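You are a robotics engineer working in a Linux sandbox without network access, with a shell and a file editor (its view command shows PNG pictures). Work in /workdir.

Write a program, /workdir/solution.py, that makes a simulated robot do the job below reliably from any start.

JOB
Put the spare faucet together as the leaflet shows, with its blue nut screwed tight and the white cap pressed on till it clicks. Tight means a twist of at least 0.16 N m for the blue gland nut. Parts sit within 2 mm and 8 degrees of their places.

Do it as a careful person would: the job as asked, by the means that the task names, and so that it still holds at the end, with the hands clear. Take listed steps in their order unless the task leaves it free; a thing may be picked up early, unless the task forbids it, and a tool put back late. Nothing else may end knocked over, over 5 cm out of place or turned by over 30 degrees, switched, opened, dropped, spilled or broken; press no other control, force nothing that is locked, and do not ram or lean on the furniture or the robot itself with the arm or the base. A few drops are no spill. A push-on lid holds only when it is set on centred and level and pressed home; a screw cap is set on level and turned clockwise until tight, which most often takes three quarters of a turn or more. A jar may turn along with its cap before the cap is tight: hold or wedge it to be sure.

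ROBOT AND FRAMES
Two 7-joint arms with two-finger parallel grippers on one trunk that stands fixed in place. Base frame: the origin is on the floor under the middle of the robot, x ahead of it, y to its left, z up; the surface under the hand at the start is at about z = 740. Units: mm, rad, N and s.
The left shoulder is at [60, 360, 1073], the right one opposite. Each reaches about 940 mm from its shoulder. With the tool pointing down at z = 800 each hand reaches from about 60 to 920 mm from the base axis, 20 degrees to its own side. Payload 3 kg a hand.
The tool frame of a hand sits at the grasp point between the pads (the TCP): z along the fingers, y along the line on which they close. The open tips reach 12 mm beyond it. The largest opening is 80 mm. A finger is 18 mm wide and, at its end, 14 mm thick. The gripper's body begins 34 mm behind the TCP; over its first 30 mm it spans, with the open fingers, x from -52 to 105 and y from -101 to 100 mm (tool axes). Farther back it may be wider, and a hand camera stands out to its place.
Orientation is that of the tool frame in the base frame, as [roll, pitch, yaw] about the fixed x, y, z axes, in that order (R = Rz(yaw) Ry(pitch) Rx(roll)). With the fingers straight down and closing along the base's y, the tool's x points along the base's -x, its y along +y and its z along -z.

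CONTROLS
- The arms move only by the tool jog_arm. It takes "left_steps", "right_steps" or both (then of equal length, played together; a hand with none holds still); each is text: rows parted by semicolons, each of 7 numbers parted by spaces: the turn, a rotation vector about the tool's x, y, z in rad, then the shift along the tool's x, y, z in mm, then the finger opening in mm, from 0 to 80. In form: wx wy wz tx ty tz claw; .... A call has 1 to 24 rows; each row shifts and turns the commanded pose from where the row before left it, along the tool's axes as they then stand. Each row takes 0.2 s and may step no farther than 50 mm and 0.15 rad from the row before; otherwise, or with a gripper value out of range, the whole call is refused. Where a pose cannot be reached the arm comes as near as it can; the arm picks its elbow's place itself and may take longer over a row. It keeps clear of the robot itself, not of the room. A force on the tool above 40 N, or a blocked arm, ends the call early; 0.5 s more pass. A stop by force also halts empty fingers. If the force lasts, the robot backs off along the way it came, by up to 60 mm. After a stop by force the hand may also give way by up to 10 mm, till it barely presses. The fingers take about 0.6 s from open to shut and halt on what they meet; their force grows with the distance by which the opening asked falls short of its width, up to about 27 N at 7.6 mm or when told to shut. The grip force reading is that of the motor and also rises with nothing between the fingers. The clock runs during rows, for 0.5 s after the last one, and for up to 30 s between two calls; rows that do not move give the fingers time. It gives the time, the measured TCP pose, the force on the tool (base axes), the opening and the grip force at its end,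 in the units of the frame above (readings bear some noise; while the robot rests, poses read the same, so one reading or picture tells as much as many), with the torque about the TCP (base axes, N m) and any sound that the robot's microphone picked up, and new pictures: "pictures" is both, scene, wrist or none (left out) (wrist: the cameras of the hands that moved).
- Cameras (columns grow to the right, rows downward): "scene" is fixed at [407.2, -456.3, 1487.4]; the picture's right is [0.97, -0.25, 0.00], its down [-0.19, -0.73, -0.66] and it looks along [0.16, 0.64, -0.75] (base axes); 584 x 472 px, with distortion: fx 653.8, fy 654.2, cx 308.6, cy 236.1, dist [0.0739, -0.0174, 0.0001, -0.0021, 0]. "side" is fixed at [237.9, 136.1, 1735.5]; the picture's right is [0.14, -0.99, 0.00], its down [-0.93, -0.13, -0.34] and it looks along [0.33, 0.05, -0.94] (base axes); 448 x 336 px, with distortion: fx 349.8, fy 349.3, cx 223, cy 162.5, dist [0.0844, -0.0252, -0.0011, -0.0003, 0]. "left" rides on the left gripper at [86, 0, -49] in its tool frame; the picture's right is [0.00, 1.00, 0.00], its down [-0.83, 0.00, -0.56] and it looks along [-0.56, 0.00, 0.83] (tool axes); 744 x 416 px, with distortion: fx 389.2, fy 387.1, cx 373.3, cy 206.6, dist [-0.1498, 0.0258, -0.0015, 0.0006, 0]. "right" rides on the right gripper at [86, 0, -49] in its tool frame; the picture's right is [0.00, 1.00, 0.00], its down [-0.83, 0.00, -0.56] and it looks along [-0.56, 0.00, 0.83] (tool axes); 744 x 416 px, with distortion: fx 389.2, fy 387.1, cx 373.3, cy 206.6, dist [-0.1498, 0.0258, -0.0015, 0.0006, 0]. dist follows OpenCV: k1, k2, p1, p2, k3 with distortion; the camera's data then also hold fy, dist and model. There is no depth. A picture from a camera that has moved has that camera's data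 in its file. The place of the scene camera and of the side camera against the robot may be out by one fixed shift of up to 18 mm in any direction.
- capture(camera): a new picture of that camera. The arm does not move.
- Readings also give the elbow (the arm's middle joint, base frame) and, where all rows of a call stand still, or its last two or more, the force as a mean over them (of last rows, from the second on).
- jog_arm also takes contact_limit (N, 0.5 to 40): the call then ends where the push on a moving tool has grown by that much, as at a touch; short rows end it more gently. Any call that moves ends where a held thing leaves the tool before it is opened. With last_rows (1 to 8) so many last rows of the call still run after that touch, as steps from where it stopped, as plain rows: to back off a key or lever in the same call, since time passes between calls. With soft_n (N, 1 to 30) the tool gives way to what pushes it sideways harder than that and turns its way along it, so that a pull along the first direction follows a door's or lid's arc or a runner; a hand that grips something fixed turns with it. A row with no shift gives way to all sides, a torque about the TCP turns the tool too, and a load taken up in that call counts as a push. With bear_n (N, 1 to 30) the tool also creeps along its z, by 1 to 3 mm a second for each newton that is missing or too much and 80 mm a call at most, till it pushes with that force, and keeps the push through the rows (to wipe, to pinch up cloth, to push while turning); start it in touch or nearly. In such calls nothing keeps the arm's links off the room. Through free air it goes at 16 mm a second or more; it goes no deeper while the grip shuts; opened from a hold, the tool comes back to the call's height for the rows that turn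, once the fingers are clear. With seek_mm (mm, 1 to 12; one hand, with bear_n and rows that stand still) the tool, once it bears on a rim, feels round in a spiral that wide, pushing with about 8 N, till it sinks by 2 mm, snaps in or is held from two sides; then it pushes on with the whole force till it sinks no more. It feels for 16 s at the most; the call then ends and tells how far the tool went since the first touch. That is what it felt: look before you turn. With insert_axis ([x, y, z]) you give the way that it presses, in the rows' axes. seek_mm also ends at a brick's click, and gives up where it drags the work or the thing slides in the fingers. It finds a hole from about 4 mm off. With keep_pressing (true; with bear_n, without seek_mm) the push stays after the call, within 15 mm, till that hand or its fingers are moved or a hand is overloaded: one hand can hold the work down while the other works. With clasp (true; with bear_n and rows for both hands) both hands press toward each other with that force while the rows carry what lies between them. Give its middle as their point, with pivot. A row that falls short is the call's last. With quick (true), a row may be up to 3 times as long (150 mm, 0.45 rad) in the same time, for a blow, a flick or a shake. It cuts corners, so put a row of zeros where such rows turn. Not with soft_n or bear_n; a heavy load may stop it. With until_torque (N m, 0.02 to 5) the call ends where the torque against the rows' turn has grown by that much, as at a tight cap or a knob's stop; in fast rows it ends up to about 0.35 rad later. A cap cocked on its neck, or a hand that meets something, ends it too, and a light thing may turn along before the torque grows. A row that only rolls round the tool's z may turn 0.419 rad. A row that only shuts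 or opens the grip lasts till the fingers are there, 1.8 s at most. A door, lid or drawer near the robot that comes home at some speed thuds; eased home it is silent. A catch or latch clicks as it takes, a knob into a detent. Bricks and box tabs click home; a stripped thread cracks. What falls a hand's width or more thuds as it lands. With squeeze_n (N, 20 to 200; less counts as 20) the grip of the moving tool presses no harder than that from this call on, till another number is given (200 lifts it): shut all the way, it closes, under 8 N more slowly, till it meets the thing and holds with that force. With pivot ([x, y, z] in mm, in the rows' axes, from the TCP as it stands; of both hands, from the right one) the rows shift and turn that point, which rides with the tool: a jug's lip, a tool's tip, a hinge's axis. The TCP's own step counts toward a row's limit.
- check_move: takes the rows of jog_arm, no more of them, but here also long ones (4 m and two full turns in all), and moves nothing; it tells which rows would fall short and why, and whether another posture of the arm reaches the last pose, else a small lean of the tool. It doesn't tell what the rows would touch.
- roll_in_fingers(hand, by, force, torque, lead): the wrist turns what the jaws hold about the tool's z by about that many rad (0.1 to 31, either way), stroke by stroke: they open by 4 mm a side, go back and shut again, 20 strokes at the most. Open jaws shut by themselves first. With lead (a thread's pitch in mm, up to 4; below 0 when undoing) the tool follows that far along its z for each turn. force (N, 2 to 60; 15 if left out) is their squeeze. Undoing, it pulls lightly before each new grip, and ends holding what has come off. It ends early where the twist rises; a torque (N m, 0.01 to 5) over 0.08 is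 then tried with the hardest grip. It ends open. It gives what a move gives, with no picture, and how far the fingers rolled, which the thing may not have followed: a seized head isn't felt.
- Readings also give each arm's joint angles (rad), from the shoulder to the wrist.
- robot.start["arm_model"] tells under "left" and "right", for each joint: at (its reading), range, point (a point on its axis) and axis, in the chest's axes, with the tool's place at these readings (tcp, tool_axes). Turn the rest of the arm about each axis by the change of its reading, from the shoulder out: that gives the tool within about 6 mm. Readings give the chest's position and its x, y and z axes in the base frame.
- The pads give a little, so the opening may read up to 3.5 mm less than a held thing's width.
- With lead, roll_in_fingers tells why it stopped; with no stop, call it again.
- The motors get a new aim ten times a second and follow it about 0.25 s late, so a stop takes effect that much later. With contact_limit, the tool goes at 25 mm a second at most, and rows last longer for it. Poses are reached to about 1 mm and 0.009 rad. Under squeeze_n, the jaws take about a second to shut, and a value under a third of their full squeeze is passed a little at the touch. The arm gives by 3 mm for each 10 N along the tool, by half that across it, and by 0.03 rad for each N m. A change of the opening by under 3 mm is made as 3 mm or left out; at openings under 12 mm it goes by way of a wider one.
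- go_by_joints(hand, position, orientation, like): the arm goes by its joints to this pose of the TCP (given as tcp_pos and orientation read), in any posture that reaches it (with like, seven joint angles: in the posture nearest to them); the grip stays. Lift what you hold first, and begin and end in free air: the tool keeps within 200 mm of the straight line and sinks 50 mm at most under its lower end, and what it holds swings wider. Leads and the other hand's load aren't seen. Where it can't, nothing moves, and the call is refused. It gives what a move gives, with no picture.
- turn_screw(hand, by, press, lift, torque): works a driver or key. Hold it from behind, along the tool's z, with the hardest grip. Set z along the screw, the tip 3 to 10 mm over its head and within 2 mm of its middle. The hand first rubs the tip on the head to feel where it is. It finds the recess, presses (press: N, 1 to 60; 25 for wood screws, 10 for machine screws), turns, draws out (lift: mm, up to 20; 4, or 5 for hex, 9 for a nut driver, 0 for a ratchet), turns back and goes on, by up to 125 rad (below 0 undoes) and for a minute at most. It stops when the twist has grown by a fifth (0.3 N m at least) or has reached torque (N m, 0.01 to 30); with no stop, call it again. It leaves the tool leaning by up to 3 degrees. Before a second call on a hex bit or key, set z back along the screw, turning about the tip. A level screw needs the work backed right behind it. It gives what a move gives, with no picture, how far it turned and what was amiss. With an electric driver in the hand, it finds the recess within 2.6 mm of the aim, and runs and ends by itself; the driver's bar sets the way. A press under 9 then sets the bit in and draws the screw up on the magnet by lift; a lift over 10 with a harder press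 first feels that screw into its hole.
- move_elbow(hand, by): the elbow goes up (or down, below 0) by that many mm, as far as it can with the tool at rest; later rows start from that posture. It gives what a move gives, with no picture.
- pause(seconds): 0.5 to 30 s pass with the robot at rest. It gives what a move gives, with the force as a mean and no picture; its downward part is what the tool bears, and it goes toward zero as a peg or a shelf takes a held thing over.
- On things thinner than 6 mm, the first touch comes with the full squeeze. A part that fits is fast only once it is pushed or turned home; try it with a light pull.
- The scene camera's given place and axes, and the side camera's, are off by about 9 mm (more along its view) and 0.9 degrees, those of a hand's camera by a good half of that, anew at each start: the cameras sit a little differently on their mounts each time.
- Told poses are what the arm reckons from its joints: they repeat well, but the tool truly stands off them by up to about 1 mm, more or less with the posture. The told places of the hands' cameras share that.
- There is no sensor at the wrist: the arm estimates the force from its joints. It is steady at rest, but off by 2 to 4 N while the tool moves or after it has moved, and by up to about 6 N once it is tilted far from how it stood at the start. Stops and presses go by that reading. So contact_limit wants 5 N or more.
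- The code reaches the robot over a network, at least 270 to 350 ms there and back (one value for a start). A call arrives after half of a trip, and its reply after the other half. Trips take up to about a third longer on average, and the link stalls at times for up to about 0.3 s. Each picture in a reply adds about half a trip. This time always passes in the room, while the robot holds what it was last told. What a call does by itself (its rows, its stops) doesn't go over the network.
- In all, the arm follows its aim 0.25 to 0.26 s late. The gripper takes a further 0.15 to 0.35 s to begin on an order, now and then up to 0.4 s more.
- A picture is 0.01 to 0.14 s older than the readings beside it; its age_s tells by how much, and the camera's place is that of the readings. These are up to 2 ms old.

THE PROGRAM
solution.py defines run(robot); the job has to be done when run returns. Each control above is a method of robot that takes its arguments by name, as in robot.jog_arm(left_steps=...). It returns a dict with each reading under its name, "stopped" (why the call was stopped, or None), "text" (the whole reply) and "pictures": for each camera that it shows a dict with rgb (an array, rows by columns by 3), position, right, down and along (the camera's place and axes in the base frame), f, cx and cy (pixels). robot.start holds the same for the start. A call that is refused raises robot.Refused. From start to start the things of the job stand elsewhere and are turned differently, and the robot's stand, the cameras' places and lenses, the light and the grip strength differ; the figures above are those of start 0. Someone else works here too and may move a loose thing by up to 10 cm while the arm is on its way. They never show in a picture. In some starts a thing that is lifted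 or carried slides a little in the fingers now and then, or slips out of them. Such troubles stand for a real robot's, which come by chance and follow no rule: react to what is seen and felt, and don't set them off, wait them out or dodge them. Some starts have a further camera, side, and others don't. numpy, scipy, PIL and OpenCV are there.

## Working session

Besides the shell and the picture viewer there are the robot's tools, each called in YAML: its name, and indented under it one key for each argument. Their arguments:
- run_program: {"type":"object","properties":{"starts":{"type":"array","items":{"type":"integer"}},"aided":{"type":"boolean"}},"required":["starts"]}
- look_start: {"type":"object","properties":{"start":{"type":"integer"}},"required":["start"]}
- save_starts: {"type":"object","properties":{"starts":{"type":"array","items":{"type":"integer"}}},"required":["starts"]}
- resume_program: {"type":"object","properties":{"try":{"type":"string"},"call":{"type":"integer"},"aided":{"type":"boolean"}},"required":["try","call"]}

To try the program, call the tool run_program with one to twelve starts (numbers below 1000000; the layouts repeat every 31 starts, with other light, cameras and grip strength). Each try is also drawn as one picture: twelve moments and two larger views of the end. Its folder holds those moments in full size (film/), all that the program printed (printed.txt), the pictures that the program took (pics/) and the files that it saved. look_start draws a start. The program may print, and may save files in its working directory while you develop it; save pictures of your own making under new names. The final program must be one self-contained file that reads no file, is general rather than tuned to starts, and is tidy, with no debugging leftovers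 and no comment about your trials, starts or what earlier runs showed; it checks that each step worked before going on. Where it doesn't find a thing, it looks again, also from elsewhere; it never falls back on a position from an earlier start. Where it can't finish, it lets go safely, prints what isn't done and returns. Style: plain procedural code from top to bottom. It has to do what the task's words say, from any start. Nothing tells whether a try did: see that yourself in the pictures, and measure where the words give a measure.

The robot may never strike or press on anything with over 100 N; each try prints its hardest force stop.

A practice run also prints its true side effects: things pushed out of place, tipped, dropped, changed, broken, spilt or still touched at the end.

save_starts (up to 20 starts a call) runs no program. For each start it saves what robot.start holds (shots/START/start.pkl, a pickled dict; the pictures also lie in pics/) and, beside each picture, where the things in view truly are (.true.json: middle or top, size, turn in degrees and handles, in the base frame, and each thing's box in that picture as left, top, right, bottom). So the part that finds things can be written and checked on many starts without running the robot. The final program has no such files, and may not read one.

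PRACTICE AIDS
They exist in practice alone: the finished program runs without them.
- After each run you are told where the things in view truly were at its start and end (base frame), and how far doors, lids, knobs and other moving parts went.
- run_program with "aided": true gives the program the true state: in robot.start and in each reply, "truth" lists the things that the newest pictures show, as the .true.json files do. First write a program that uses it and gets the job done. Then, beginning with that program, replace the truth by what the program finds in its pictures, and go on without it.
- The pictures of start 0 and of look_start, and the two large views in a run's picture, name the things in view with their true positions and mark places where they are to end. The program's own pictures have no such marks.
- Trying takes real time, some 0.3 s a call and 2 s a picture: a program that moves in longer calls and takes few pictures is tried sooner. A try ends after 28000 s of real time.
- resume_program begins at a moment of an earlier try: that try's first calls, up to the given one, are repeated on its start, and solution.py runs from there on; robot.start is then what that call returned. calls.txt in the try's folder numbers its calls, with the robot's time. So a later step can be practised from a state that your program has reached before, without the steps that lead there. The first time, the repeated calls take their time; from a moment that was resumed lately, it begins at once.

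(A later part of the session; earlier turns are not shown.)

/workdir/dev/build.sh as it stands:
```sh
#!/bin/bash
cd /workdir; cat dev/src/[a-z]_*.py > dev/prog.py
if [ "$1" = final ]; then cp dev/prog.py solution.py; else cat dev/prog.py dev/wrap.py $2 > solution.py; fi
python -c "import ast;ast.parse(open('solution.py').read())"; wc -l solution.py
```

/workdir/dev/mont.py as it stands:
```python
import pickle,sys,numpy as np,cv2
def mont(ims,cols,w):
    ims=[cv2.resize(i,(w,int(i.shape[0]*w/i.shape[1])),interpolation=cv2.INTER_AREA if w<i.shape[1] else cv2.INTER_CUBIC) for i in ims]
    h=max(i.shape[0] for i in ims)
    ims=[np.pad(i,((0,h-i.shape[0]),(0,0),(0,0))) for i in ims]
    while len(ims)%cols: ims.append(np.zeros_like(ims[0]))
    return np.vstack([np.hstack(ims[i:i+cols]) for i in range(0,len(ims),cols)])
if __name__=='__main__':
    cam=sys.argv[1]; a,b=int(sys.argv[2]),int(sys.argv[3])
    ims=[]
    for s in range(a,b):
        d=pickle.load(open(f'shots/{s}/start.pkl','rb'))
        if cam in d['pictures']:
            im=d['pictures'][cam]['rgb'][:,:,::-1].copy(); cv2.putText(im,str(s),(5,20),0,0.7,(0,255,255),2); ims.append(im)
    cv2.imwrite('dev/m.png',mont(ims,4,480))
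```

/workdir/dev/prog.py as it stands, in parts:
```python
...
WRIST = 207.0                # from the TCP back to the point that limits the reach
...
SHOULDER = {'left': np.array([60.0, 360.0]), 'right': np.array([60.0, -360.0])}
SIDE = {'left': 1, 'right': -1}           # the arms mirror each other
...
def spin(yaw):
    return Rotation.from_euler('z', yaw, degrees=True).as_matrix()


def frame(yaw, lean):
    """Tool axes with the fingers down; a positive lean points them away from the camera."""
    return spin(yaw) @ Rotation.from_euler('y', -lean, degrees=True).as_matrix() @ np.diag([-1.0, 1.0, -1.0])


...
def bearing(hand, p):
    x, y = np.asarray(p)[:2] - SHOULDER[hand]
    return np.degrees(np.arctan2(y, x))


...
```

```bash
cd /workdir && dev/build.sh && cat dev/lg.py dev/trace.py dev/ed.py dev/setup.py && ls runs | tail -5
```

```text
1220 solution.py
import sys,glob,pickle,os; sys.path.insert(0,'/workdir/dev')
import prog
from prog import *
from mont import mont
KEY={'strainer':'strainer','seat ring':'seat ring','disc':'valve disc','spindle':'spindle','packing ring':'packing','nut':'gland','lever':'faucet lever','cap':'lever cap'}
NAME={k.replace(' ',''):k for k in KEY}
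class _R:
    def capture(s,camera): return {'pictures':{camera:s.p}}
_rb=_R()
def load(f,mount=True):
    d=pickle.load(open(f,'rb')); p=dict(d['pic']); p['rgb']=cv2.imdecode(p['rgb'],-1); h=d['hand']
    world['robot']=_rb; _rb.p=p; world[h]=dict(d['arm']); world['reply']=d['reply']
    world.pop('held',None); world['spout']=180; world['todo']=list(PARTS); world.update(d['world'])
    if 'bore' in world: world['faucet']=np.vstack(faucet_pieces())
    if 'wood' not in world[h]:
        w=pickle.load(open(os.path.dirname(f)+'/world.pkl','rb'))
        if 'wood' in w[h]: world[h]['wood']=w[h]['wood']
    cam=shoot(h); d['rgb']=p['rgb']; d['cam']=cam
    b=os.path.basename(f)[:-4].split('_',2); d['name']=NAME.get(b[1]); d['tag']=b[2]; d['n']=int(b[0][1:])
    return d
def true(d,name):
    t=[t for t in d['truth'] or [] if KEY[name] in t['name']]
    return t[0] if t else None
def true_pose(d,name):
    t=true(d,name)
    if not t: return None
    c=np.array(t['centre'],float)
    if name=='lever': c-=28.5*spin(t['yaw'])[:,0]
    return np.r_[c[:2],t['foot_top_z'][0],t['yaw']]
def tile(d,centre=None,half=110,size=400,label='',marks=(),gamma=0.75):
    im=d['rgb'][:,:,::-1]
    if centre is None: k=size/744; o=np.zeros(2); out=cv2.resize(im,None,fx=k,fy=k,interpolation=cv2.INTER_AREA)
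    else:
        k=size/(2*half); o=np.asarray(centre)-half
        out=cv2.warpAffine(im,np.array([[k,0,-k*o[0]],[0,k,-k*o[1]]]),(size,size),flags=cv2.INTER_CUBIC)
    out=(255*(out/255.)**gamma).astype(np.uint8)
    for pts,col in marks:
        for q in np.reshape(pts,(-1,2)): cv2.circle(out,tuple(int(v) for v in np.clip((q-o)*k*8,-1e5,1e5)),10,col,-1,cv2.LINE_AA,3)
    out=np.ascontiguousarray(out[::-1,::-1]); cv2.putText(out,label,(4,16),0,0.5,(0,255,255),1,cv2.LINE_AA); return out
def save(ims,cols): cv2.imwrite('/workdir/dev/m.png',mont(ims,cols,ims[0].shape[1]))
if __name__=='__main__':
    run=glob.glob(f'/workdir/runs/{sys.argv[1]}*')[0]; cols=int(sys.argv[2]); ims=[]
    for n in sys.argv[3:]:
        for f in sorted(glob.glob(f'{run}/p{int(n):03d}*' if n.isdigit() else f'{run}/p*{n}*')):
            d=load(f); ims.append(tile(d,size=1900//cols,label=os.path.basename(f)[:-4]))
    save(ims,cols)
import sys; sys.path.insert(0,'dev')
from lg import *
run=glob.glob(f'runs/{sys.argv[1]}*')[0]; last={}
for f in sorted(glob.glob(run+'/p*.pkl')):
    d=pickle.load(open(f,'rb'))
    for n in sys.argv[2:]:
        t=true(d,n)
        if t:
            s=(t['centre'],t['yaw'],t['tilt'])
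            if s!=last.get(n): print(os.path.basename(f)[:-4],n,*s,'| hand',np.round(d['arm']['p']),round(d['arm']['yaw']),round(d['arm']['lean']), round(d['world']['held']['turned']) if 'held' in d['world'] else '')
            last[n]=s
A,B,C,D,E_=['/workdir/dev/src/'+n for n in('a_head.py','b_move.py','c_see.py','d_plan.py','e_steps.py')]
def sub(f,a,b):
    s=open(f).read(); assert s.count(a)==1,(f,s.count(a),a); open(f,'w').write(s.replace(a,b))
def fn(f,name,new):
    """replace a whole top-level function"""
    import re
    s=open(f).read(); m=re.search(r'^def '+name+r'\(.*?(?=^\S|\Z)',s[s.index('def '+name+'('):],re.S|re.M)
    i=s.index('def '+name+'('); j=re.search(r'\n\n\n(?=\S)|\Z',s[i:]).start()+i
    tail=s[j:]
    if not new: tail=tail.lstrip('\n')
    open(f,'w').write(s[:i]+new.strip('\n')+(tail if tail or not new else '\n\n\n'))

def setup(robot, run):
    w=_pickle.load(open(f'/workdir/runs/{run}/world.pkl','rb'))
    world.clear(); world.update(w); world.update(robot=_Spy(robot),reply=robot.start)
    for h in SHOULDER:
        adopt_pose(h); world[h]['opening']=robot.start[h+'_opening'] if robot.start[h+'_gripper_force']<8 else 0
    world['right']['p']=np.array(PARK['right'],float)
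032_start160
033_start157
033_start160
033_start161
033_start29
```

run_program:
  starts: [191,186,188,192]
  aided: true

```text
start 191: the program ran to its end; ended at 454 s after 307 calls; force stops 0; side effects: tp nut is still touched; picture: runs/034_start191/film.png
truly, at the start (base frame, mm): steel strainer cup middle [823.0, 243.0, 746.0], turned -134.0 degrees; black seat ring middle [812.0, -145.0, 745.0], turned 96.0 degrees; white valve disc middle [653.0, -18.0, 745.0], turned 54.0 degrees; brass spindle middle [731.0, 194.0, 766.0], turned -15.0 degrees; red packing ring middle [594.0, 194.0, 745.0], turned -19.0 degrees; blue faucet lever middle [503.0, -68.0, 746.0], turned -109.0 degrees; blue gland nut middle [626.0, 74.0, 748.0], turned -63.0 degrees; white lever cap middle [735.0, -61.0, 746.0], turned -2.0 degrees
truly, at the end (base frame, mm): steel strainer cup middle [720.0, 70.0, 800.0], turned -122.0 degrees; black seat ring middle [720.0, 70.0, 811.0], turned 152.0 degrees; white valve disc middle [720.0, 70.0, 822.0], turned 87.0 degrees; brass spindle middle [720.0, 70.0, 854.0], turned -2.0 degrees; red packing ring middle [719.0, 70.0, 841.0], turned 1.0 degrees; blue faucet lever middle [503.0, -68.0, 746.0], turned -109.0 degrees; blue gland nut middle [464.0, 96.0, 822.0], turned -45.0 degrees; white lever cap middle [735.0, -61.0, 746.0], turned -2.0 degrees; fan wheel middle [620.0, -460.0, 761.0], turned -90.0 degrees
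  calibrated left 7 (np.float64(0.44), array([-5.6, -2.9, -5.7]), array([719.4,  69.5, 845. ,   0. ]))
spout 180.0 20
prepared [719.41  69.52 845.  ] [-5.6 -2.9 -5.7] lean 0.0 missing []
  plan strainer l -10 0   822 243 0 
strainer short 0.0
  seen strainer 0.9 -0.75 [-0.68  0.1  -0.12]
  plan seat ring r 20 0 relay 0.0 w26.5  811 -144 0 
  calibrated right 7 (np.float64(0.42), array([-3.4,  0.5, 11.7]), array([ 811.4, -145.3,  740. ,    0. ]))
  plan seat ring r 20 0 relay 0.0 w26.5  811 -145 0 
  plan seat ring r 20 0 relay 0.0 w26.5  811 -145 0 
  plan seat ring l -30 0   470 100 28 
  plan seat ring l -30 0   470 100 0 
  plan seat ring l -30 0   470 99 0 
seat ring short 1.1
  seen seat ring 1.0 -1.77 [-1.59 -0.07  0.27]
  plan disc l 70 0   652 -18 0 
  plan disc l 30 0  r7 652 -19 54 
disc short 0.7
  seen disc 1.0 -0.34 [-0.13 -0.08  0.25]
  plan spindle l -40 0   729 195 0 
  plan spindle l -40 0   730 194 0 
spindle short -0.2
  seen spindle 1.0 -0.85 [-0.82  0.2  -1.06]
  spindle high -1.4
  square 0 7.4
  plan packing ring l -20 0   596 195 0 
packing ring short -0.8
  seen packing ring 1.0 -0.82 [-0.84  0.77  0.14]
  plan nut l -10 31 relay 31 w43.7 r9 625 74 0 
   look True 0.65 [630.2  73.3 740.    0. ]
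   ~slid nut take 51 [ 3.4 -0.  -2.6] tilt 0 yaw -63
  out [-26.  15.   0.]
  plan nut l -30 0   470 100 18 
  plan nut l -30 0   466 99 0 
   ~stop 451.1 stopped in row 4 (left hand): the arm was blocked; the commanded pose is now the measured one [466.1, 96.9, 819.1] 43.1
nut: stopped in row 4 (left hand): the arm was blocked; the commanded pose is now the measured one
   ~stop 452.2 stopped in row 2 (left hand): the arm was blocked; the commanded pose is now the measured one [466.1, 97.0, 823.3] 43.1
Not done: nut, lever, cap (stopped in row 2 (left hand): the arm was blocked; the commanded pose is now the measured one)
   ~stop 453.4 stopped in row 2 (left hand): the arm was blocked; the commanded pose is now the measured one [465.9, 94.9, 831.4] 43.1
The hands could not be moved clear (stopped in row 2 (left hand): the arm was blocked; the commanded pose is now the measured one)
END 8 elbow (450, 453.4) q7 1.656 cpu 19 pics 54 todo ['nut', 'lever', 'cap']

start 186: the program ran to its end; ended at 714 s after 438 calls; force stops 0; side effects: none; picture: runs/034_start186/film.png
truly, at the start (base frame, mm): steel strainer cup middle [523.0, 340.0, 746.0], turned 26.0 degrees; black seat ring middle [761.0, 18.0, 745.0], turned -22.0 degrees; white valve disc middle [453.0, 209.0, 745.0], turned 14.0 degrees; brass spindle middle [549.0, -75.0, 766.0], turned 70.0 degrees; red packing ring middle [622.0, 95.0, 745.0], turned 74.0 degrees; blue faucet lever middle [669.0, 246.0, 746.0], turned 32.0 degrees; blue gland nut middle [587.0, 8.0, 748.0], turned 95.0 degrees; white lever cap middle [723.0, 469.0, 746.0], turned 109.0 degrees
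truly, at the end (base frame, mm): steel strainer cup middle [720.0, 170.0, 800.0], turned 31.0 degrees; black seat ring middle [720.0, 171.0, 811.0], turned 3.0 degrees; white valve disc middle [720.0, 171.0, 822.0], turned 93.0 degrees; brass spindle middle [720.0, 170.0, 854.0], turned 89.0 degrees; red packing ring middle [720.0, 170.0, 841.0], turned 43.0 degrees; blue faucet lever middle [692.0, 171.0, 867.0], turned 179.0 degrees; blue gland nut middle [720.0, 170.0, 844.0], turned 127.0 degrees; white lever cap middle [720.0, 170.0, 880.0], turned 99.0 degrees; faucet leaflet middle [976.0, 243.0, 873.0], turned -91.0 degrees; fan wheel middle [620.0, -360.0, 761.0], turned -90.0 degrees
  calibrated left 7 (np.float64(0.47), array([-1.2, -1.4, 13.4]), array([719.9, 170.3, 845. ,   0. ]))
spout 180.0 20
prepared [719.86 170.25 845.  ] [-1.2 -1.4 13.4] lean 0.0 missing []
  plan strainer l 0 0   522 340 0 
strainer short -0.0
  seen strainer 0.93 -0.9 [-0.63  0.1  -0.13]
  plan seat ring l -30 0   761 18 0 
   ~slid seat ring take 20 [-0.4  0.  -2.1] tilt 1 yaw -23
   ~slid seat ring put_on 21 [ 0.6  0.1 -2.1] tilt 1 yaw -22
seat ring short 0.4
  seen seat ring 1.0 -1.8 [-1.56 -0.06  0.26]
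  plan disc l -90 0   452 208 0 
disc short 0.5
  seen disc 1.0 -0.23 [-0.08 -0.1   0.26]
  plan spindle l -40 0   548 -74 0 
spindle short 13.9
  after seek 0.9 : it sank and bears again, or is held from two sides
  seen spindle 1.0 -0.84 [-0.75  0.19 -1.05]
  spindle high -1.0
  square 0 7.3
  plan packing ring l 30 0   624 93 0 
packing ring short -0.4
  seen packing ring 1.0 -0.77 [-0.74  0.77  0.14]
  plan nut l -30 0   587 8 0 
nut short 0.6
  seen nut 1.0 0.01 [-0.57 -0.67  1.31]
  nut 1087 2
  plan lever l -30 0 relay 0 w22 r4 645 233 33 
   ~slid lever take 45 [-2.3 -1.1 -0.3] tilt 3 yaw -3
  plan lever l 43 0   470 140 -137 
  plan lever l 42 0   467 139 -138 
   ~heard thud 602.1
   ~stop 602.1 stopped in row 6 (left hand): the held thing left the tool; the commanded pose is now the measured one [468.0, 139.9, 924.8] 0.0
lever: stopped in row 6 (left hand): the held thing left the tool; the commanded pose is now the measured one
  plan lever l 71 0   457 87 269 
   look True 0.67 [457.4  86.3 740.  271.1]
   look True 0.62 [457.6  87.4 740.  271.2]
   ~slid lever take 55 [1.1 0.1 0.8] tilt 178 yaw -1
   ~slid lever put_on 56 [ 2.1 -0.   0.4] tilt 178 yaw -1
lever short 0.4
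lever 178.0 16.3
lever 178.0 16.3
  plan cap l 10 0   722 469 0 
cap short 1.2
   ~heard snap 699.4
  seen cap 1.0 1.32 [ 0.73 -0.17  0.31]
lever 178.5 17.2
END 9 elbow (380, 686.7) q7 2.979 cpu 17 pics 64 todo []

start 188: the program ran to its end; ended at 744 s after 465 calls; force stops 0; side effects: none; picture: runs/034_start188/film.png
truly, at the start (base frame, mm): steel strainer cup middle [643.0, 419.0, 746.0], turned 145.0 degrees; black seat ring middle [573.0, 287.0, 745.0], turned -80.0 degrees; white valve disc middle [705.0, 444.0, 745.0], turned -44.0 degrees; brass spindle middle [640.0, 163.0, 766.0], turned 53.0 degrees; red packing ring middle [641.0, 80.0, 745.0], turned -175.0 degrees; blue faucet lever middle [702.0, 21.0, 746.0], turned -12.0 degrees; blue gland nut middle [531.0, -85.0, 748.0], turned -169.0 degrees; white lever cap middle [716.0, 361.0, 746.0], turned 145.0 degrees
truly, at the end (base frame, mm): steel strainer cup middle [720.0, 120.0, 800.0], turned 133.0 degrees; black seat ring middle [720.0, 119.0, 811.0], turned -62.0 degrees; white valve disc middle [720.0, 120.0, 822.0], turned -90.0 degrees; brass spindle middle [720.0, 120.0, 854.0], turned 90.0 degrees; red packing ring middle [720.0, 120.0, 841.0], turned -91.0 degrees; blue faucet lever middle [692.0, 120.0, 867.0], turned -180.0 degrees; blue gland nut middle [720.0, 120.0, 844.0], turned -127.0 degrees; white lever cap middle [720.0, 120.0, 880.0], turned 145.0 degrees; fan wheel middle [620.0, -410.0, 761.0], turned -90.0 degrees; faucet leaflet middle [940.0, 142.0, 873.0], turned -86.0 degrees
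  calibrated left 7 (np.float64(0.46), array([5.1, 3.3, 4. ]), array([719.7, 119.5, 845. ,   0. ]))
spout 180.0 20
prepared [719.73 119.52 845.  ] [5.1 3.3 4. ] lean 0.0 missing []
  plan strainer l 10 0   642 419 0 
strainer short 0.4
  seen strainer 0.94 -0.82 [-0.6   0.12 -0.14]
  plan seat ring l -10 0   573 287 0 
seat ring short 0.9
  seen seat ring 0.75 -1.82 [-1.62 -0.14  0.31]
  plan disc l 90 0   705 445 0 
   ~slid disc put_on 26 [-2.   0.1 -0.4] tilt 0 yaw 0
disc short -0.6
  seen disc 0.95 -0.23 [ 0.03 -0.09  0.26]
  plan spindle l -80 24 relay 24 w11  639 163 0 
  plan spindle l -30 0   470 80 46 
  plan spindle l -30 0   469 80 0 
spindle short -0.2
  seen spindle 1.0 -0.85 [-0.72  0.19 -1.  ]
  spindle high -1.0
  square 0 10.2
  square 30 7.4
  plan packing ring l -90 -34 relay -34 w26.5 r10 642 79 0 
  plan packing ring l -30 0   470 80 56 
  plan packing ring l -30 0   470 80 0 
packing ring short -0.6
  seen packing ring 1.0 -0.78 [-0.77  0.77  0.14]
  plan nut l -40 0   526 -86 0 
  plan nut l -40 0   531 -86 0 
nut short 0.7
  seen nut 1.0 0.01 [-0.65 -0.63  1.28]
  nut 1081 2
  plan lever l 70 0 relay 0 w22  701 23 334 
  plan lever l 50 0 relay 0 w22  674 26 349 
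   look True 0.72 [673.4  26.4 740.  348.6]
  plan lever l 0 0   470 80 180 
   look True 0.72 [ 466.5   80.1  740.  -178. ]
  plan lever l 2 0   467 80 -178 
lever short 0.4
lever -177.0 16.3
lever -177.0 16.3
lever -180.0 16.3
  plan cap l 0 0   714 360 0 
cap short 0.9
   ~heard snap 727.6
  seen cap 1.0 1.33 [ 0.52 -0.15  0.31]
lever -179.5 17.2
END 10 elbow (376, 714.0) q7 1.667 cpu 20 pics 65 todo []

start 192: the program ran to its end; ended at 285 s after 170 calls; force stops 0; side effects: tp disc is still touched; picture: runs/034_start192/film.png
truly, at the start (base frame, mm): steel strainer cup middle [561.0, -27.0, 746.0], turned 37.0 degrees; black seat ring middle [648.0, 299.0, 745.0], turned 174.0 degrees; white valve disc middle [600.0, 97.0, 745.0], turned -95.0 degrees; brass spindle middle [678.0, -119.0, 766.0], turned -39.0 degrees; red packing ring middle [713.0, 417.0, 745.0], turned -69.0 degrees; blue faucet lever middle [773.0, -7.0, 746.0], turned 6.0 degrees; blue gland nut middle [586.0, -190.0, 748.0], turned 122.0 degrees; white lever cap middle [505.0, 112.0, 746.0], turned 156.0 degrees; fan wheel middle [570.0, -460.0, 761.0], turned -90.0 degrees
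truly, at the end (base frame, mm): steel strainer cup middle [670.0, 70.0, 800.0], turned 128.0 degrees; black seat ring middle [670.0, 71.0, 811.0], turned -178.0 degrees; white valve disc middle [409.0, 36.0, 777.0], turned -17.0 degrees; brass spindle middle [678.0, -119.0, 766.0], turned -39.0 degrees; red packing ring middle [713.0, 417.0, 745.0], turned -69.0 degrees; blue faucet lever middle [773.0, -7.0, 746.0], turned 6.0 degrees; blue gland nut middle [586.0, -190.0, 748.0], turned 122.0 degrees; white lever cap middle [505.0, 112.0, 746.0], turned 156.0 degrees; fan wheel middle [570.0, -460.0, 761.0], turned -90.0 degrees
  calibrated left 7 (np.float64(0.42), array([ 2. ,  0.4, -4.1]), array([669.7,  70.3, 845. ,   0. ]))
spout 180.0 20
prepared [669.7   70.25 845.  ] [ 2.   0.4 -4.1] lean 0.0 missing []
  plan strainer l -80 0   560 -28 0 
strainer short 0.6
  seen strainer 0.92 -0.88 [-0.65  0.1  -0.15]
  plan seat ring l -10 0   647 299 0 
seat ring short 0.1
  seen seat ring 1.0 -1.89 [-1.55 -0.05  0.24]
  plan disc l -80 31 relay 31 w26.5 r3 600 97 0 
  plan disc l 90 -49 relay -49 w26.5 r4 601 96 86 
  plan disc l -80 31 relay 31 w26.5 r3 600 97 -89 
  plan disc l 90 -49 relay -49 w26.5 r4 600 96 87 
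  plan disc l -80 31 relay 31 w26.5 r3 600 97 -90 
  out [ 6. 10.  0.]
   ~stop 281.9 stopped in row 2 (left hand): the arm was blocked; the commanded pose is now the measured one [405.3, 39.8, 770.1] 26.2
disc: stopped in row 2 (left hand): the arm was blocked; the commanded pose is now the measured one
   ~stop 283.9 stopped in row 2 (left hand): the arm was blocked (forearm on something outside); the commanded pose is now the measured one [404.2, 38.1, 776.1] 26.2
Not done: disc, spindle, packing ring, nut, lever, cap (stopped in row 2 (left hand): the arm was blocked (forearm on something outside); the commanded pose is now the measured one)
   ~stop 285.2 stopped in row 3 (left hand): the arm was blocked (forearm on something outside); the commanded pose is now the measured one [404.1, 36.4, 788.6] 26.2
The hands could not be moved clear (stopped in row 3 (left hand): the arm was blocked (forearm on something outside); the commanded pose is now the measured one)
END 9 elbow (467, 285.2) q7 2.072 cpu 30 pics 31 todo ['disc', 'spindle', 'packing ring', 'nut', 'lever', 'cap']
```

```bash
cd /workdir && tail -32 runs/034_start191/log.txt | cut -c1-220; echo; tail -32 runs/034_start192/log.txt | cut -c1-220
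```

```text
271 401.7 move<move_exactly<approach<take l [622.8, 74.3, 779.6] y-10.3 l30.9 F[-1.3, -1.4, -0.1] Tz0.08 o60.8 e[ 262  178 1254]   
273 405.4 move<take<fit<persist l [624.6, 73.9, 779.4] y-10.2 l30.8 F[-0.4, -1.2, -0.1] Tz0.21 o60.8 e[ 263  178 1254]   
274 407.3 move<lower<take<fit l [624.8, 74.3, 757.8] y-10.2 l30.9 F[0.2, -0.5, 1.1] Tz0.18 o60.8 e[ 270  171 1236] {'contact_limit': 9}  
275 408.3 move<move_exactly<lower<take l [624.8, 74.3, 757.8] y-10.2 l30.9 F[0.2, -0.5, 1.2] Tz0.18 o60.8 e[ 270  171 1236]   
276 409.3 move<move_exactly<lower<take l [624.9, 74.2, 756.7] y-10.2 l30.9 F[-0.2, -1.8, 0.4] Tz0.11 o60.8 e[ 270  170 1236]   
277 411.4 set_fingers<take<fit<persist l [624.9, 74.2, 756.7] y-10.2 l30.9 F[-0.1, -1.7, 0.5] Tz0.11 o44.0 e[ 270  170 1236]   
279 413.0 move<take<fit<persist l [624.8, 74.4, 759.7] y-10.2 l30.9 F[-0.6, -0.8, -1.5] Tz0.02 o44.0 e[ 269  171 1238]   
280 414.0 move<take<fit<persist l [599.4, 89.9, 759.3] y-10.2 l30.9 F[0.0, -1.7, -1.6] Tz0.11 o44.0 e[ 259  168 1247]   
281 416.0 move<rise<take<fit l [599.1, 90.3, 924.2] y-10.2 l30.8 F[-1.8, -0.4, -1.4] Tz0.04 o44.0 e[ 186  246 1352]   
282 418.1 move<travel<set_down<fit l [466.0, 100.2, 925.3] y7.5 l31.0 F[0.7, -0.9, -0.3] Tz-0.01 o44.0 e[  77  249 1380]   
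283 419.4 travel<set_down<fit<persist l [465.4, 100.3, 925.3] y7.5 l30.9 F[-0.7, -0.9, -1.0] Tz0.12 o44.0 e[  90  266 1384] {'hand': 'left', 'by': 100}  
284 421.5 move<move_exactly<travel<set_down l [464.6, 100.1, 772.3] y7.5 l30.9 F[-1.2, -0.5, -0.2] Tz0.21 o44.0 e[ 119   99 1260]   
285 422.5 move<move_exactly<travel<set_down l [464.5, 99.9, 772.1] y7.5 l30.9 F[-1.0, -1.2, -0.3] Tz0.24 o44.0 e[ 119   99 1260]   
286 423.5 move<move_exactly<travel<set_down l [465.2, 98.7, 771.0] y7.5 l30.9 F[-0.9, -0.6, -0.1] Tz0.14 o44.0 e[ 120   99 1259]   
287 424.5 move<move_exactly<travel<set_down l [464.0, 98.8, 772.3] y7.5 l30.9 F[-1.4, -0.8, 0.1] Tz0.18 o44.0 e[ 119   99 1260]   
288 426.9 move<set_down<fit<persist l [464.0, 99.1, 756.6] y7.5 l30.9 F[-1.1, -1.0, 0.2] Tz0.09 o44.0 e[ 122   89 1245] {'contact_limit': 6}  
289 428.6 set_fingers<let_go<set_down<fit l [463.9, 99.1, 756.6] y7.5 l30.9 F[-1.5, -0.7, -0.8] Tz0.07 o61.1 e[ 122   89 1245]   
290 430.7 move<rise<let_go<set_down l [465.4, 99.5, 925.4] y7.5 l30.9 F[-0.6, -0.8, 0.1] Tz0.06 o61.1 e[  80  252 1381]   
291 432.1 travel<approach<take<fit l [465.4, 99.6, 925.5] y7.5 l31.0 F[-0.7, -2.5, 0.0] Tz0.14 o61.1 e[  93  270 1385] {'hand': 'left', 'by': 100}  
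292 435.2 move<travel<approach<take l [470.6, 99.7, 926.0] y-30.3 l-0.1 F[-1.1, -0.3, 0.4] Tz-0.09 o61.1 e[ 165  344 1382]   
293 436.4 travel<approach<take<fit l [470.7, 99.8, 925.8] y-30.2 l-0.1 F[-1.0, -0.3, 0.3] Tz-0.08 o61.1 e[ 164  344 1382] {'hand': 'left', 'by': 100}  
294 438.0 move<move_exactly<travel<approach l [469.9, 99.8, 814.2] y-30.2 l-0.1 F[-0.6, 0.9, 0.8] Tz0.08 o61.1 e[ 284  402 1307]   
296 440.1 move<move_exactly<approach<take l [465.8, 98.2, 780.9] y-30.2 l-0.1 F[0.1, -1.0, 0.0] Tz-0.01 o61.1 e[ 311  418 1273]   
298 441.9 move<take<fit<persist l [466.8, 98.6, 780.6] y-30.2 l-0.1 F[-0.4, 1.1, -0.2] Tz-0.04 o61.1 e[ 313  424 1269]   
299 443.8 move<lower<take<fit l [465.7, 97.7, 758.9] y-30.3 l-0.1 F[-0.5, 0.1, 1.0] Tz0.1 o61.1 e[ 329  437 1241] {'contact_limit': 9}  
300 444.8 move<move_exactly<lower<take l [465.8, 98.2, 758.9] y-30.2 l-0.1 F[-0.9, 1.1, 1.1] Tz0.02 o61.1 e[ 329  437 1241]   
301 445.8 move<move_exactly<lower<take l [467.1, 97.8, 758.8] y-30.2 l-0.1 F[-0.8, 1.0, 1.5] Tz0.01 o61.1 e[ 329  437 1240]   
302 446.9 move<move_exactly<lower<take l [466.0, 98.2, 757.9] y-30.2 l-0.1 F[-1.1, -0.1, 1.7] Tz0.18 o61.1 e[ 330  437 1240]   
303 449.0 set_fingers<take<fit<persist l [466.5, 98.3, 758.2] y-30.2 l-0.1 F[-1.3, -0.1, 2.0] Tz0.21 o43.1 e[ 330  437 1240]   
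305 451.1 move<rise<take<fit l [466.1, 96.9, 819.1] y-30.3 l0.3 F[-2.4, -0.2, 1.3] Tz0.03 o43.1 e[ 299  449 1276]   stopped in row 4 (left hand): the arm was blocked; the commanded pose is now the measured one
306 452.2 move<rise<recover<persist l [466.1, 97.0, 823.3] y-30.3 l0.4 F[-1.9, 1.2, -0.3] Tz0.09 o43.1 e[ 297  450 1279]   stopped in row 2 (left hand): the arm was blocked; the commanded pose is now the measured one
307 453.4 move<rise<recover l [465.9, 94.9, 831.4] y-30.4 l0.5 F[-0.5, -0.2, 0.5] Tz0.15 o43.1 e[ 294  450 1283]   stopped in row 2 (left hand): the arm was blocked; the commanded pose is now the measured one

133 207.5 move<move_exactly<travel<approach l [599.7, 102.0, 811.8] y-79.7 l31.1 F[-1.1, 1.7, -0.2] Tz0.03 o43.6 e[ 304  354 1290]   
135 211.4 move<move_exactly<approach<take l [599.5, 101.9, 779.6] y-79.8 l31.1 F[-0.6, 2.6, -0.7] Tz0.05 o43.6 e[ 322  357 1267]   
137 215.9 move<rise<travel<approach l [599.2, 102.6, 924.9] y-79.9 l31.1 F[-0.4, 2.2, -0.9] Tz-0.14 o36.6 e[ 232  348 1350]   
138 217.0 travel<approach<take<fit l [599.0, 102.5, 925.3] y-79.9 l31.1 F[0.2, 3.1, -0.4] Tz-0.19 o36.6 e[ 232  348 1350] {'hand': 'left', 'by': 100}  
139 222.8 move<travel<approach<take l [598.7, 102.0, 926.1] y26.7 l-19.0 F[1.0, 0.6, -0.1] Tz-0.06 o36.6 e[ 253  285 1325]   
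140 227.0 move<travel<approach<take l [599.2, 102.4, 925.1] y90.0 l-49.0 F[0.7, 3.3, -0.3] Tz-0.13 o36.6 e[ 236  317 1345]   
141 228.6 move<move_exactly<travel<approach l [599.5, 101.9, 811.5] y90.2 l-49.1 F[-1.7, 2.5, 0.8] Tz0.29 o36.6 e[ 296  301 1291]   
142 229.6 move<move_exactly<travel<approach l [600.4, 101.4, 811.9] y90.2 l-49.0 F[-1.6, 2.7, 0.1] Tz0.26 o36.6 e[ 296  301 1291]   
144 234.7 move<rise<travel<approach l [599.4, 101.4, 925.1] y90.3 l-49.0 F[-0.3, 3.8, -0.1] Tz-0.1 o43.6 e[ 235  314 1345]   
145 240.4 move<travel<approach<take l [599.9, 101.8, 925.1] y-16.6 l1.2 F[0.3, 0.9, -0.5] Tz-0.11 o43.6 e[ 223  287 1347]   
146 244.6 move<travel<approach<take l [599.9, 101.5, 925.0] y-80.0 l30.9 F[-1.2, 1.7, -0.5] Tz0.02 o43.6 e[ 232  344 1350]   
147 245.8 travel<approach<take<fit l [599.9, 101.5, 925.1] y-79.9 l30.9 F[-1.2, 1.7, -0.4] Tz0.02 o43.6 e[ 232  344 1350] {'hand': 'left', 'by': 100}  
148 247.4 move<move_exactly<travel<approach l [600.4, 100.9, 812.3] y-79.9 l31.0 F[-0.1, 1.9, -0.2] Tz-0.04 o43.6 e[ 304  353 1290]   
149 248.4 move<move_exactly<travel<approach l [598.7, 101.3, 812.4] y-80.0 l30.9 F[-0.6, 2.6, -0.2] Tz-0.04 o43.6 e[ 303  353 1291]   
150 249.4 move<move_exactly<travel<approach l [599.9, 102.3, 812.4] y-79.9 l30.9 F[-0.3, 2.6, -0.5] Tz-0.02 o43.6 e[ 303  353 1291]   
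151 250.4 move<move_exactly<travel<approach l [599.0, 100.7, 811.1] y-80.0 l30.9 F[-0.1, 3.3, 0.2] Tz-0.03 o43.6 e[ 304  353 1290]   
153 255.3 move<move_exactly<approach<take l [599.2, 101.9, 778.5] y-80.0 l31.0 F[0.2, 2.4, -0.3] Tz-0.09 o43.6 e[ 323  356 1267]   
155 258.9 move<take<fit<persist l [599.0, 102.0, 778.5] y-79.9 l30.9 F[0.3, 2.4, -0.4] Tz-0.08 o43.6 e[ 323  356 1267]   
156 260.8 move<lower<take<fit l [599.3, 101.9, 756.2] y-79.9 l30.9 F[-0.8, 2.1, -0.5] Tz0.04 o43.6 e[ 335  358 1250] {'contact_limit': 9}  
157 261.8 move<move_exactly<lower<take l [599.4, 101.9, 756.4] y-79.9 l30.9 F[-0.7, 2.4, -0.4] Tz0.03 o43.6 e[ 334  358 1250]   
158 263.4 set_fingers<take<fit<persist l [599.4, 101.9, 756.4] y-79.9 l30.9 F[-0.8, 2.3, -0.4] Tz0.04 o26.3 e[ 334  358 1250]   
160 265.0 move<take<fit<persist l [599.3, 102.1, 759.4] y-79.9 l30.9 F[0.7, 2.5, -0.1] Tz-0.03 o26.3 e[ 333  358 1252]   
161 266.0 move<take<fit<persist l [604.4, 111.3, 759.3] y-80.0 l30.9 F[-0.9, 1.7, 0.7] Tz-0.03 o26.3 e[ 333  363 1252]   
162 268.0 move<rise<take<fit l [604.7, 112.8, 924.0] y-80.0 l30.9 F[0.6, 2.3, -0.4] Tz-0.16 o26.3 e[ 233  348 1350]   
163 269.3 travel<set_down<fit<persist l [604.8, 112.8, 924.0] y-79.9 l30.9 F[0.6, 2.4, -0.6] Tz-0.15 o26.3 e[ 233  348 1350] {'hand': 'left', 'by': 100}  
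164 274.3 move<travel<set_down<fit l [405.0, 40.0, 924.4] y-2.8 l31.0 F[-0.2, 1.9, -0.9] Tz-0.24 o26.3 e[ -62  165 1305]   
165 277.5 travel<set_down<fit<persist l [404.6, 40.6, 924.0] y-2.5 l31.1 F[-0.3, 1.0, -0.8] Tz-0.06 o26.3 e[  89  288 1390] {'hand': 'left', 'by': 100}  
166 279.7 move<move_exactly<travel<set_down l [404.7, 39.7, 770.7] y-2.4 l31.1 F[0.0, 1.7, -1.5] Tz-0.28 o26.2 e[ 356  458 1169]   
167 280.8 move<move_exactly<travel<set_down l [405.2, 40.1, 771.3] y-2.4 l31.0 F[-0.9, 1.3, -0.9] Tz-0.18 o26.2 e[ 357  464 1160]   
168 281.9 move<set_down<fit<persist l [405.3, 39.8, 770.1] y-2.4 l31.0 F[-0.2, 0.8, -1.0] Tz-0.13 o26.2 e[ 358  466 1155] {'contact_limit': 6}  stopped in row 2 (left hand): the arm was blocked; the commanded pose is now
169 283.9 move<rise<recover<persist l [404.2, 38.1, 776.1] y-2.7 l31.1 F[-0.4, 1.8, -1.2] Tz-0.12 o26.2 e[ 355  456 1174]   stopped in row 2 (left hand): the arm was blocked (forearm on something outside); the commanded 
170 285.2 move<rise<recover l [404.1, 36.4, 788.6] y-2.7 l31.1 F[-0.5, 1.9, -0.8] Tz-0.23 o26.2 e[ 354  467 1167]   stopped in row 3 (left hand): the arm was blocked (forearm on something outside); the commanded pose is 
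```

View /workdir/runs/034_start192/film.png

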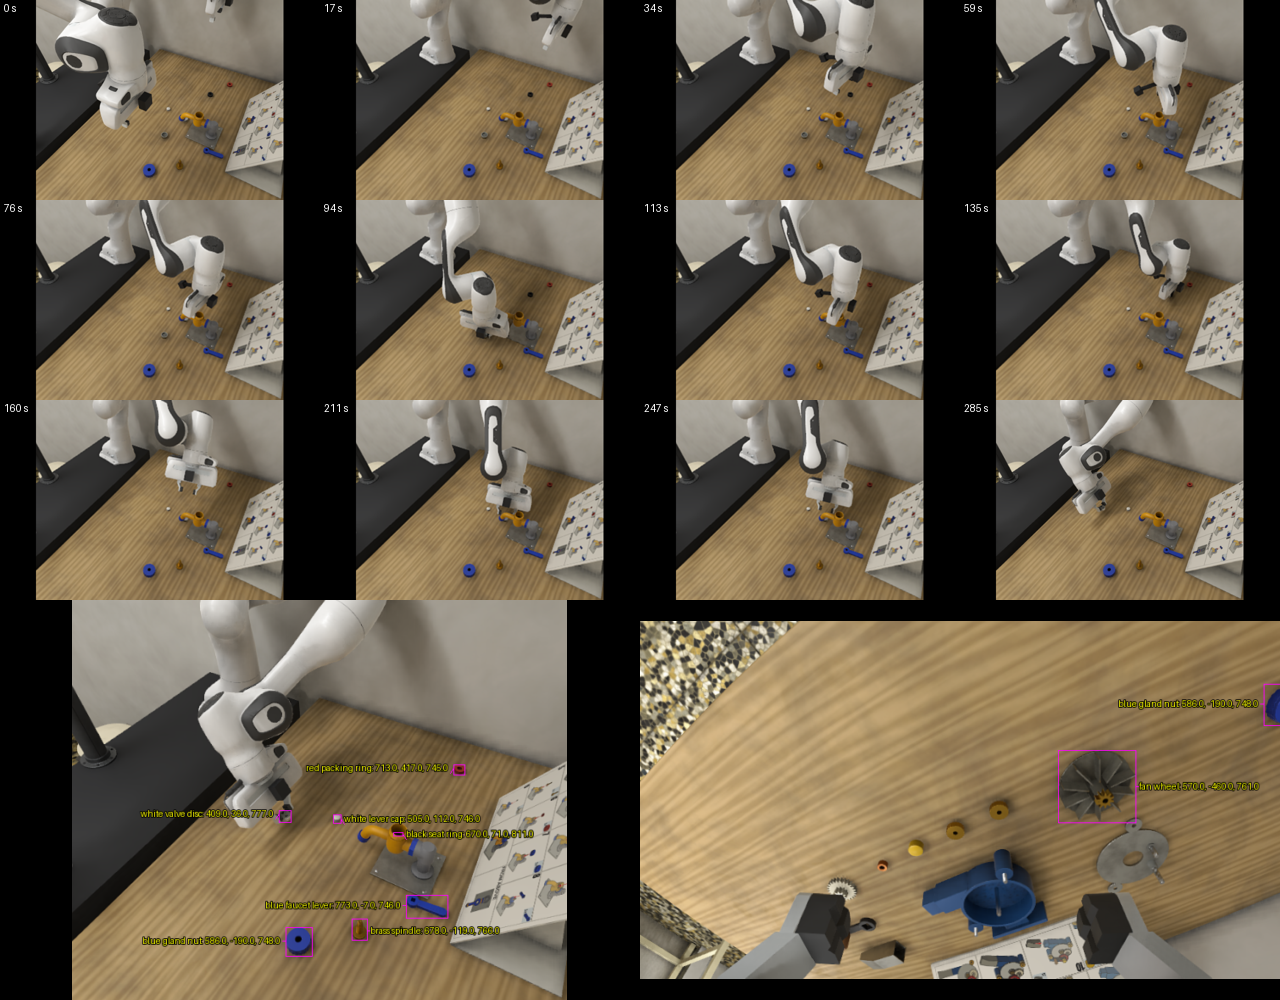

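```bash
cd /workdir && cat > dev/t_elbow.py <<'EOF'
import re,glob,sys,numpy as np
sys.path.insert(0,'dev')
from prog import *
rows=[]
for f in sum([glob.glob(f'runs/{a}*/log.txt') for a in sys.argv[1:]],[]):
    last={}
    for l in open(f):
        m=re.match(r'(\d+) ([\d.]+) (\S*) (\w) \[(.*?)\] y(\S+) l(\S+) .* e\[(.*?)\]',l)
        if not m: continue
        h='left' if m[4]=='l' else 'right'; p=np.array(eval(m[5])); yaw,lean=float(m[6]),float(m[7]); e=np.array(m[8].split(),float)
        w=p-WRIST*frame(yaw,lean)[:,2]; b=bearing(h,w); sw=SIDE[h]*(e[:2]-SHOULDER[h])@spin(b)[:2,1]
        far=np.linalg.norm(w[:2]-SHOULDER[h])
        if h in last and 'by' not in l:
            q,s0=last[h]
            rows.append((far,p[2]-q[2],np.linalg.norm((p-q)[:2]),s0,sw,e[1]*SIDE[h],f[5:18],m[1],m[3][:30],h))
        last[h]=(p,sw)
print('largest changes')
for r in sorted(rows,key=lambda r:-abs(r[4]-r[3]))[:25]: print(*[round(v) if not isinstance(v,str) else v for v in r])
print('largest y')
for r in sorted([r for r in rows if r[-1]=='left'],key=lambda r:-r[5])[:12]: print(*[round(v) if not isinstance(v,str) else v for v in r])
for lo in range(350,800,50):
    x=[abs(r[4]-r[3]) for r in rows if lo<=r[0]<lo+50 and r[1]<-60 and r[2]<5]
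    print(lo,len(x),np.round(np.percentile(x,[50,100])) if x else '')
EOF
python dev/t_elbow.py 033 034 031
```

```text
largest changes
395 -153 1 -20 295 458 034_start192/ 166 move<move_exactly<travel<set_d left
395 0 213 34 -215 165 034_start192/ 164 move<travel<set_down<fit left
403 149 1 -106 28 347 033_start157/ 158 move<rise<let_go<set_down left
486 -112 1 42 156 402 034_start191/ 294 move<move_exactly<travel<appro left
406 -153 1 -49 -153 99 034_start191/ 284 move<move_exactly<travel<set_d left
350 132 684 16 117 407 033_start157/ 582 move<travel<park<travel right
700 -1 301 28 -72 207 033_start157/ 182 move<travel<put_on<fit left
389 120 379 -27 66 430 033_start29/l 850 move<travel<park left
407 169 2 -157 -66 252 034_start191/ 290 move<rise<let_go<set_down left
378 155 363 -27 63 426 033_start157/ 363 move<travel<park<travel left
473 170 1 94 6 306 033_start161/ 566 move<rise<take<fit left
469 170 0 81 -7 302 033_start161/ 554 move<rise<let_go<set_down left
404 -133 0 11 -76 179 033_start157/ 155 move<move_exactly<travel<set_d left
487 0 5 -44 43 344 034_start191/ 292 move<travel<approach<take left
466 -97 0 5 -79 218 033_start157/ 161 move<move_exactly<travel<appro left
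469 -154 0 -5 78 283 033_start161/ 550 move<move_exactly<travel<set_d left
378 30 384 -4 79 441 033_start157/ 556 move<travel<park<travel left
466 97 0 -79 3 325 033_start157/ 164 move<rise<travel<approach left
474 -116 1 6 86 308 033_start161/ 557 move<move_exactly<travel<appro left
674 1 261 6 86 338 033_start161/ 567 move<travel<put_on<fit left
413 151 0 -45 28 367 033_start157/ 180 move<rise<take<fit left
391 27 448 -7 64 432 033_start160/ 111 move<travel<park<travel left
609 -10 205 43 -23 349 033_start160/ 425 move<travel<survey<search left
477 125 363 -40 24 383 033_start157/ 537 move<travel<survey<search left
379 30 383 -2 61 423 033_start161/ 463 move<travel<park<travel left
largest y
397 12 2 294 300 467 034_start192/ 170 move<rise<recover left
396 -1 0 300 302 466 034_start192/ 168 move<set_down<fit<persist left
396 1 1 295 300 464 034_start192/ 167 move<move_exactly<travel<set_d left
395 -153 1 -20 295 458 034_start192/ 166 move<move_exactly<travel<set_d left
396 6 2 302 294 456 034_start192/ 169 move<rise<recover<persist left
482 4 0 205 204 450 034_start191/ 306 move<rise<recover<persist left
483 8 2 204 203 450 034_start191/ 307 move<rise<recover left
483 61 1 211 205 449 034_start191/ 305 move<rise<take<fit left
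378 30 384 -4 79 441 033_start157/ 556 move<travel<park<travel left
483 -22 1 191 211 437 034_start191/ 299 move<lower<take<fit left
483 0 1 211 211 437 034_start191/ 300 move<move_exactly<lower<take left
485 0 1 211 210 437 034_start191/ 301 move<move_exactly<lower<take left
350 1 [316. 316.]
400 6 [ 48. 103.]
450 20 [ 26. 113.]
500 13 [13. 33.]
550 15 [ 9. 19.]
600 12 [ 5. 17.]
650 17 [2. 9.]
700 19 [1. 8.]
750 37 [1. 5.]
```

```bash
cd /workdir && python dev/trace.py 034_start186 lever; python dev/lg.py 034_start186 4 43 44 45 46 47 48 49 50 52 53 54 57
```

```text
p001_strainer_survey lever [669.0, 246.0, 746.0] 32.0 0 | hand [ 475.  332. 1051.] -3 -18 
p045_lever_take lever [671.0, 243.0, 746.0] 29.0 3 | hand [645. 231. 760.] -30 0 62
p046_lever_approach lever [446.0, 121.0, 746.0] -138.0 0 | hand [470. 140. 810.] 43 0 
p049_lever_survey lever [457.0, 58.0, 745.0] -90.0 178 | hand [ 475.  332. 1051.] -3 -18 
p056_lever_put_on lever [689.0, 171.0, 898.0] 179.0 178 | hand [720. 170. 907.] -18 0 198
p057_lever_look_at_faucet lever [692.0, 171.0, 866.0] 179.0 176 | hand [716. 170. 956.] 0 0 
p063_cap_look_at_faucet lever [692.0, 171.0, 867.0] 179.0 178 | hand [746. 170. 936.] 0 0 
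```

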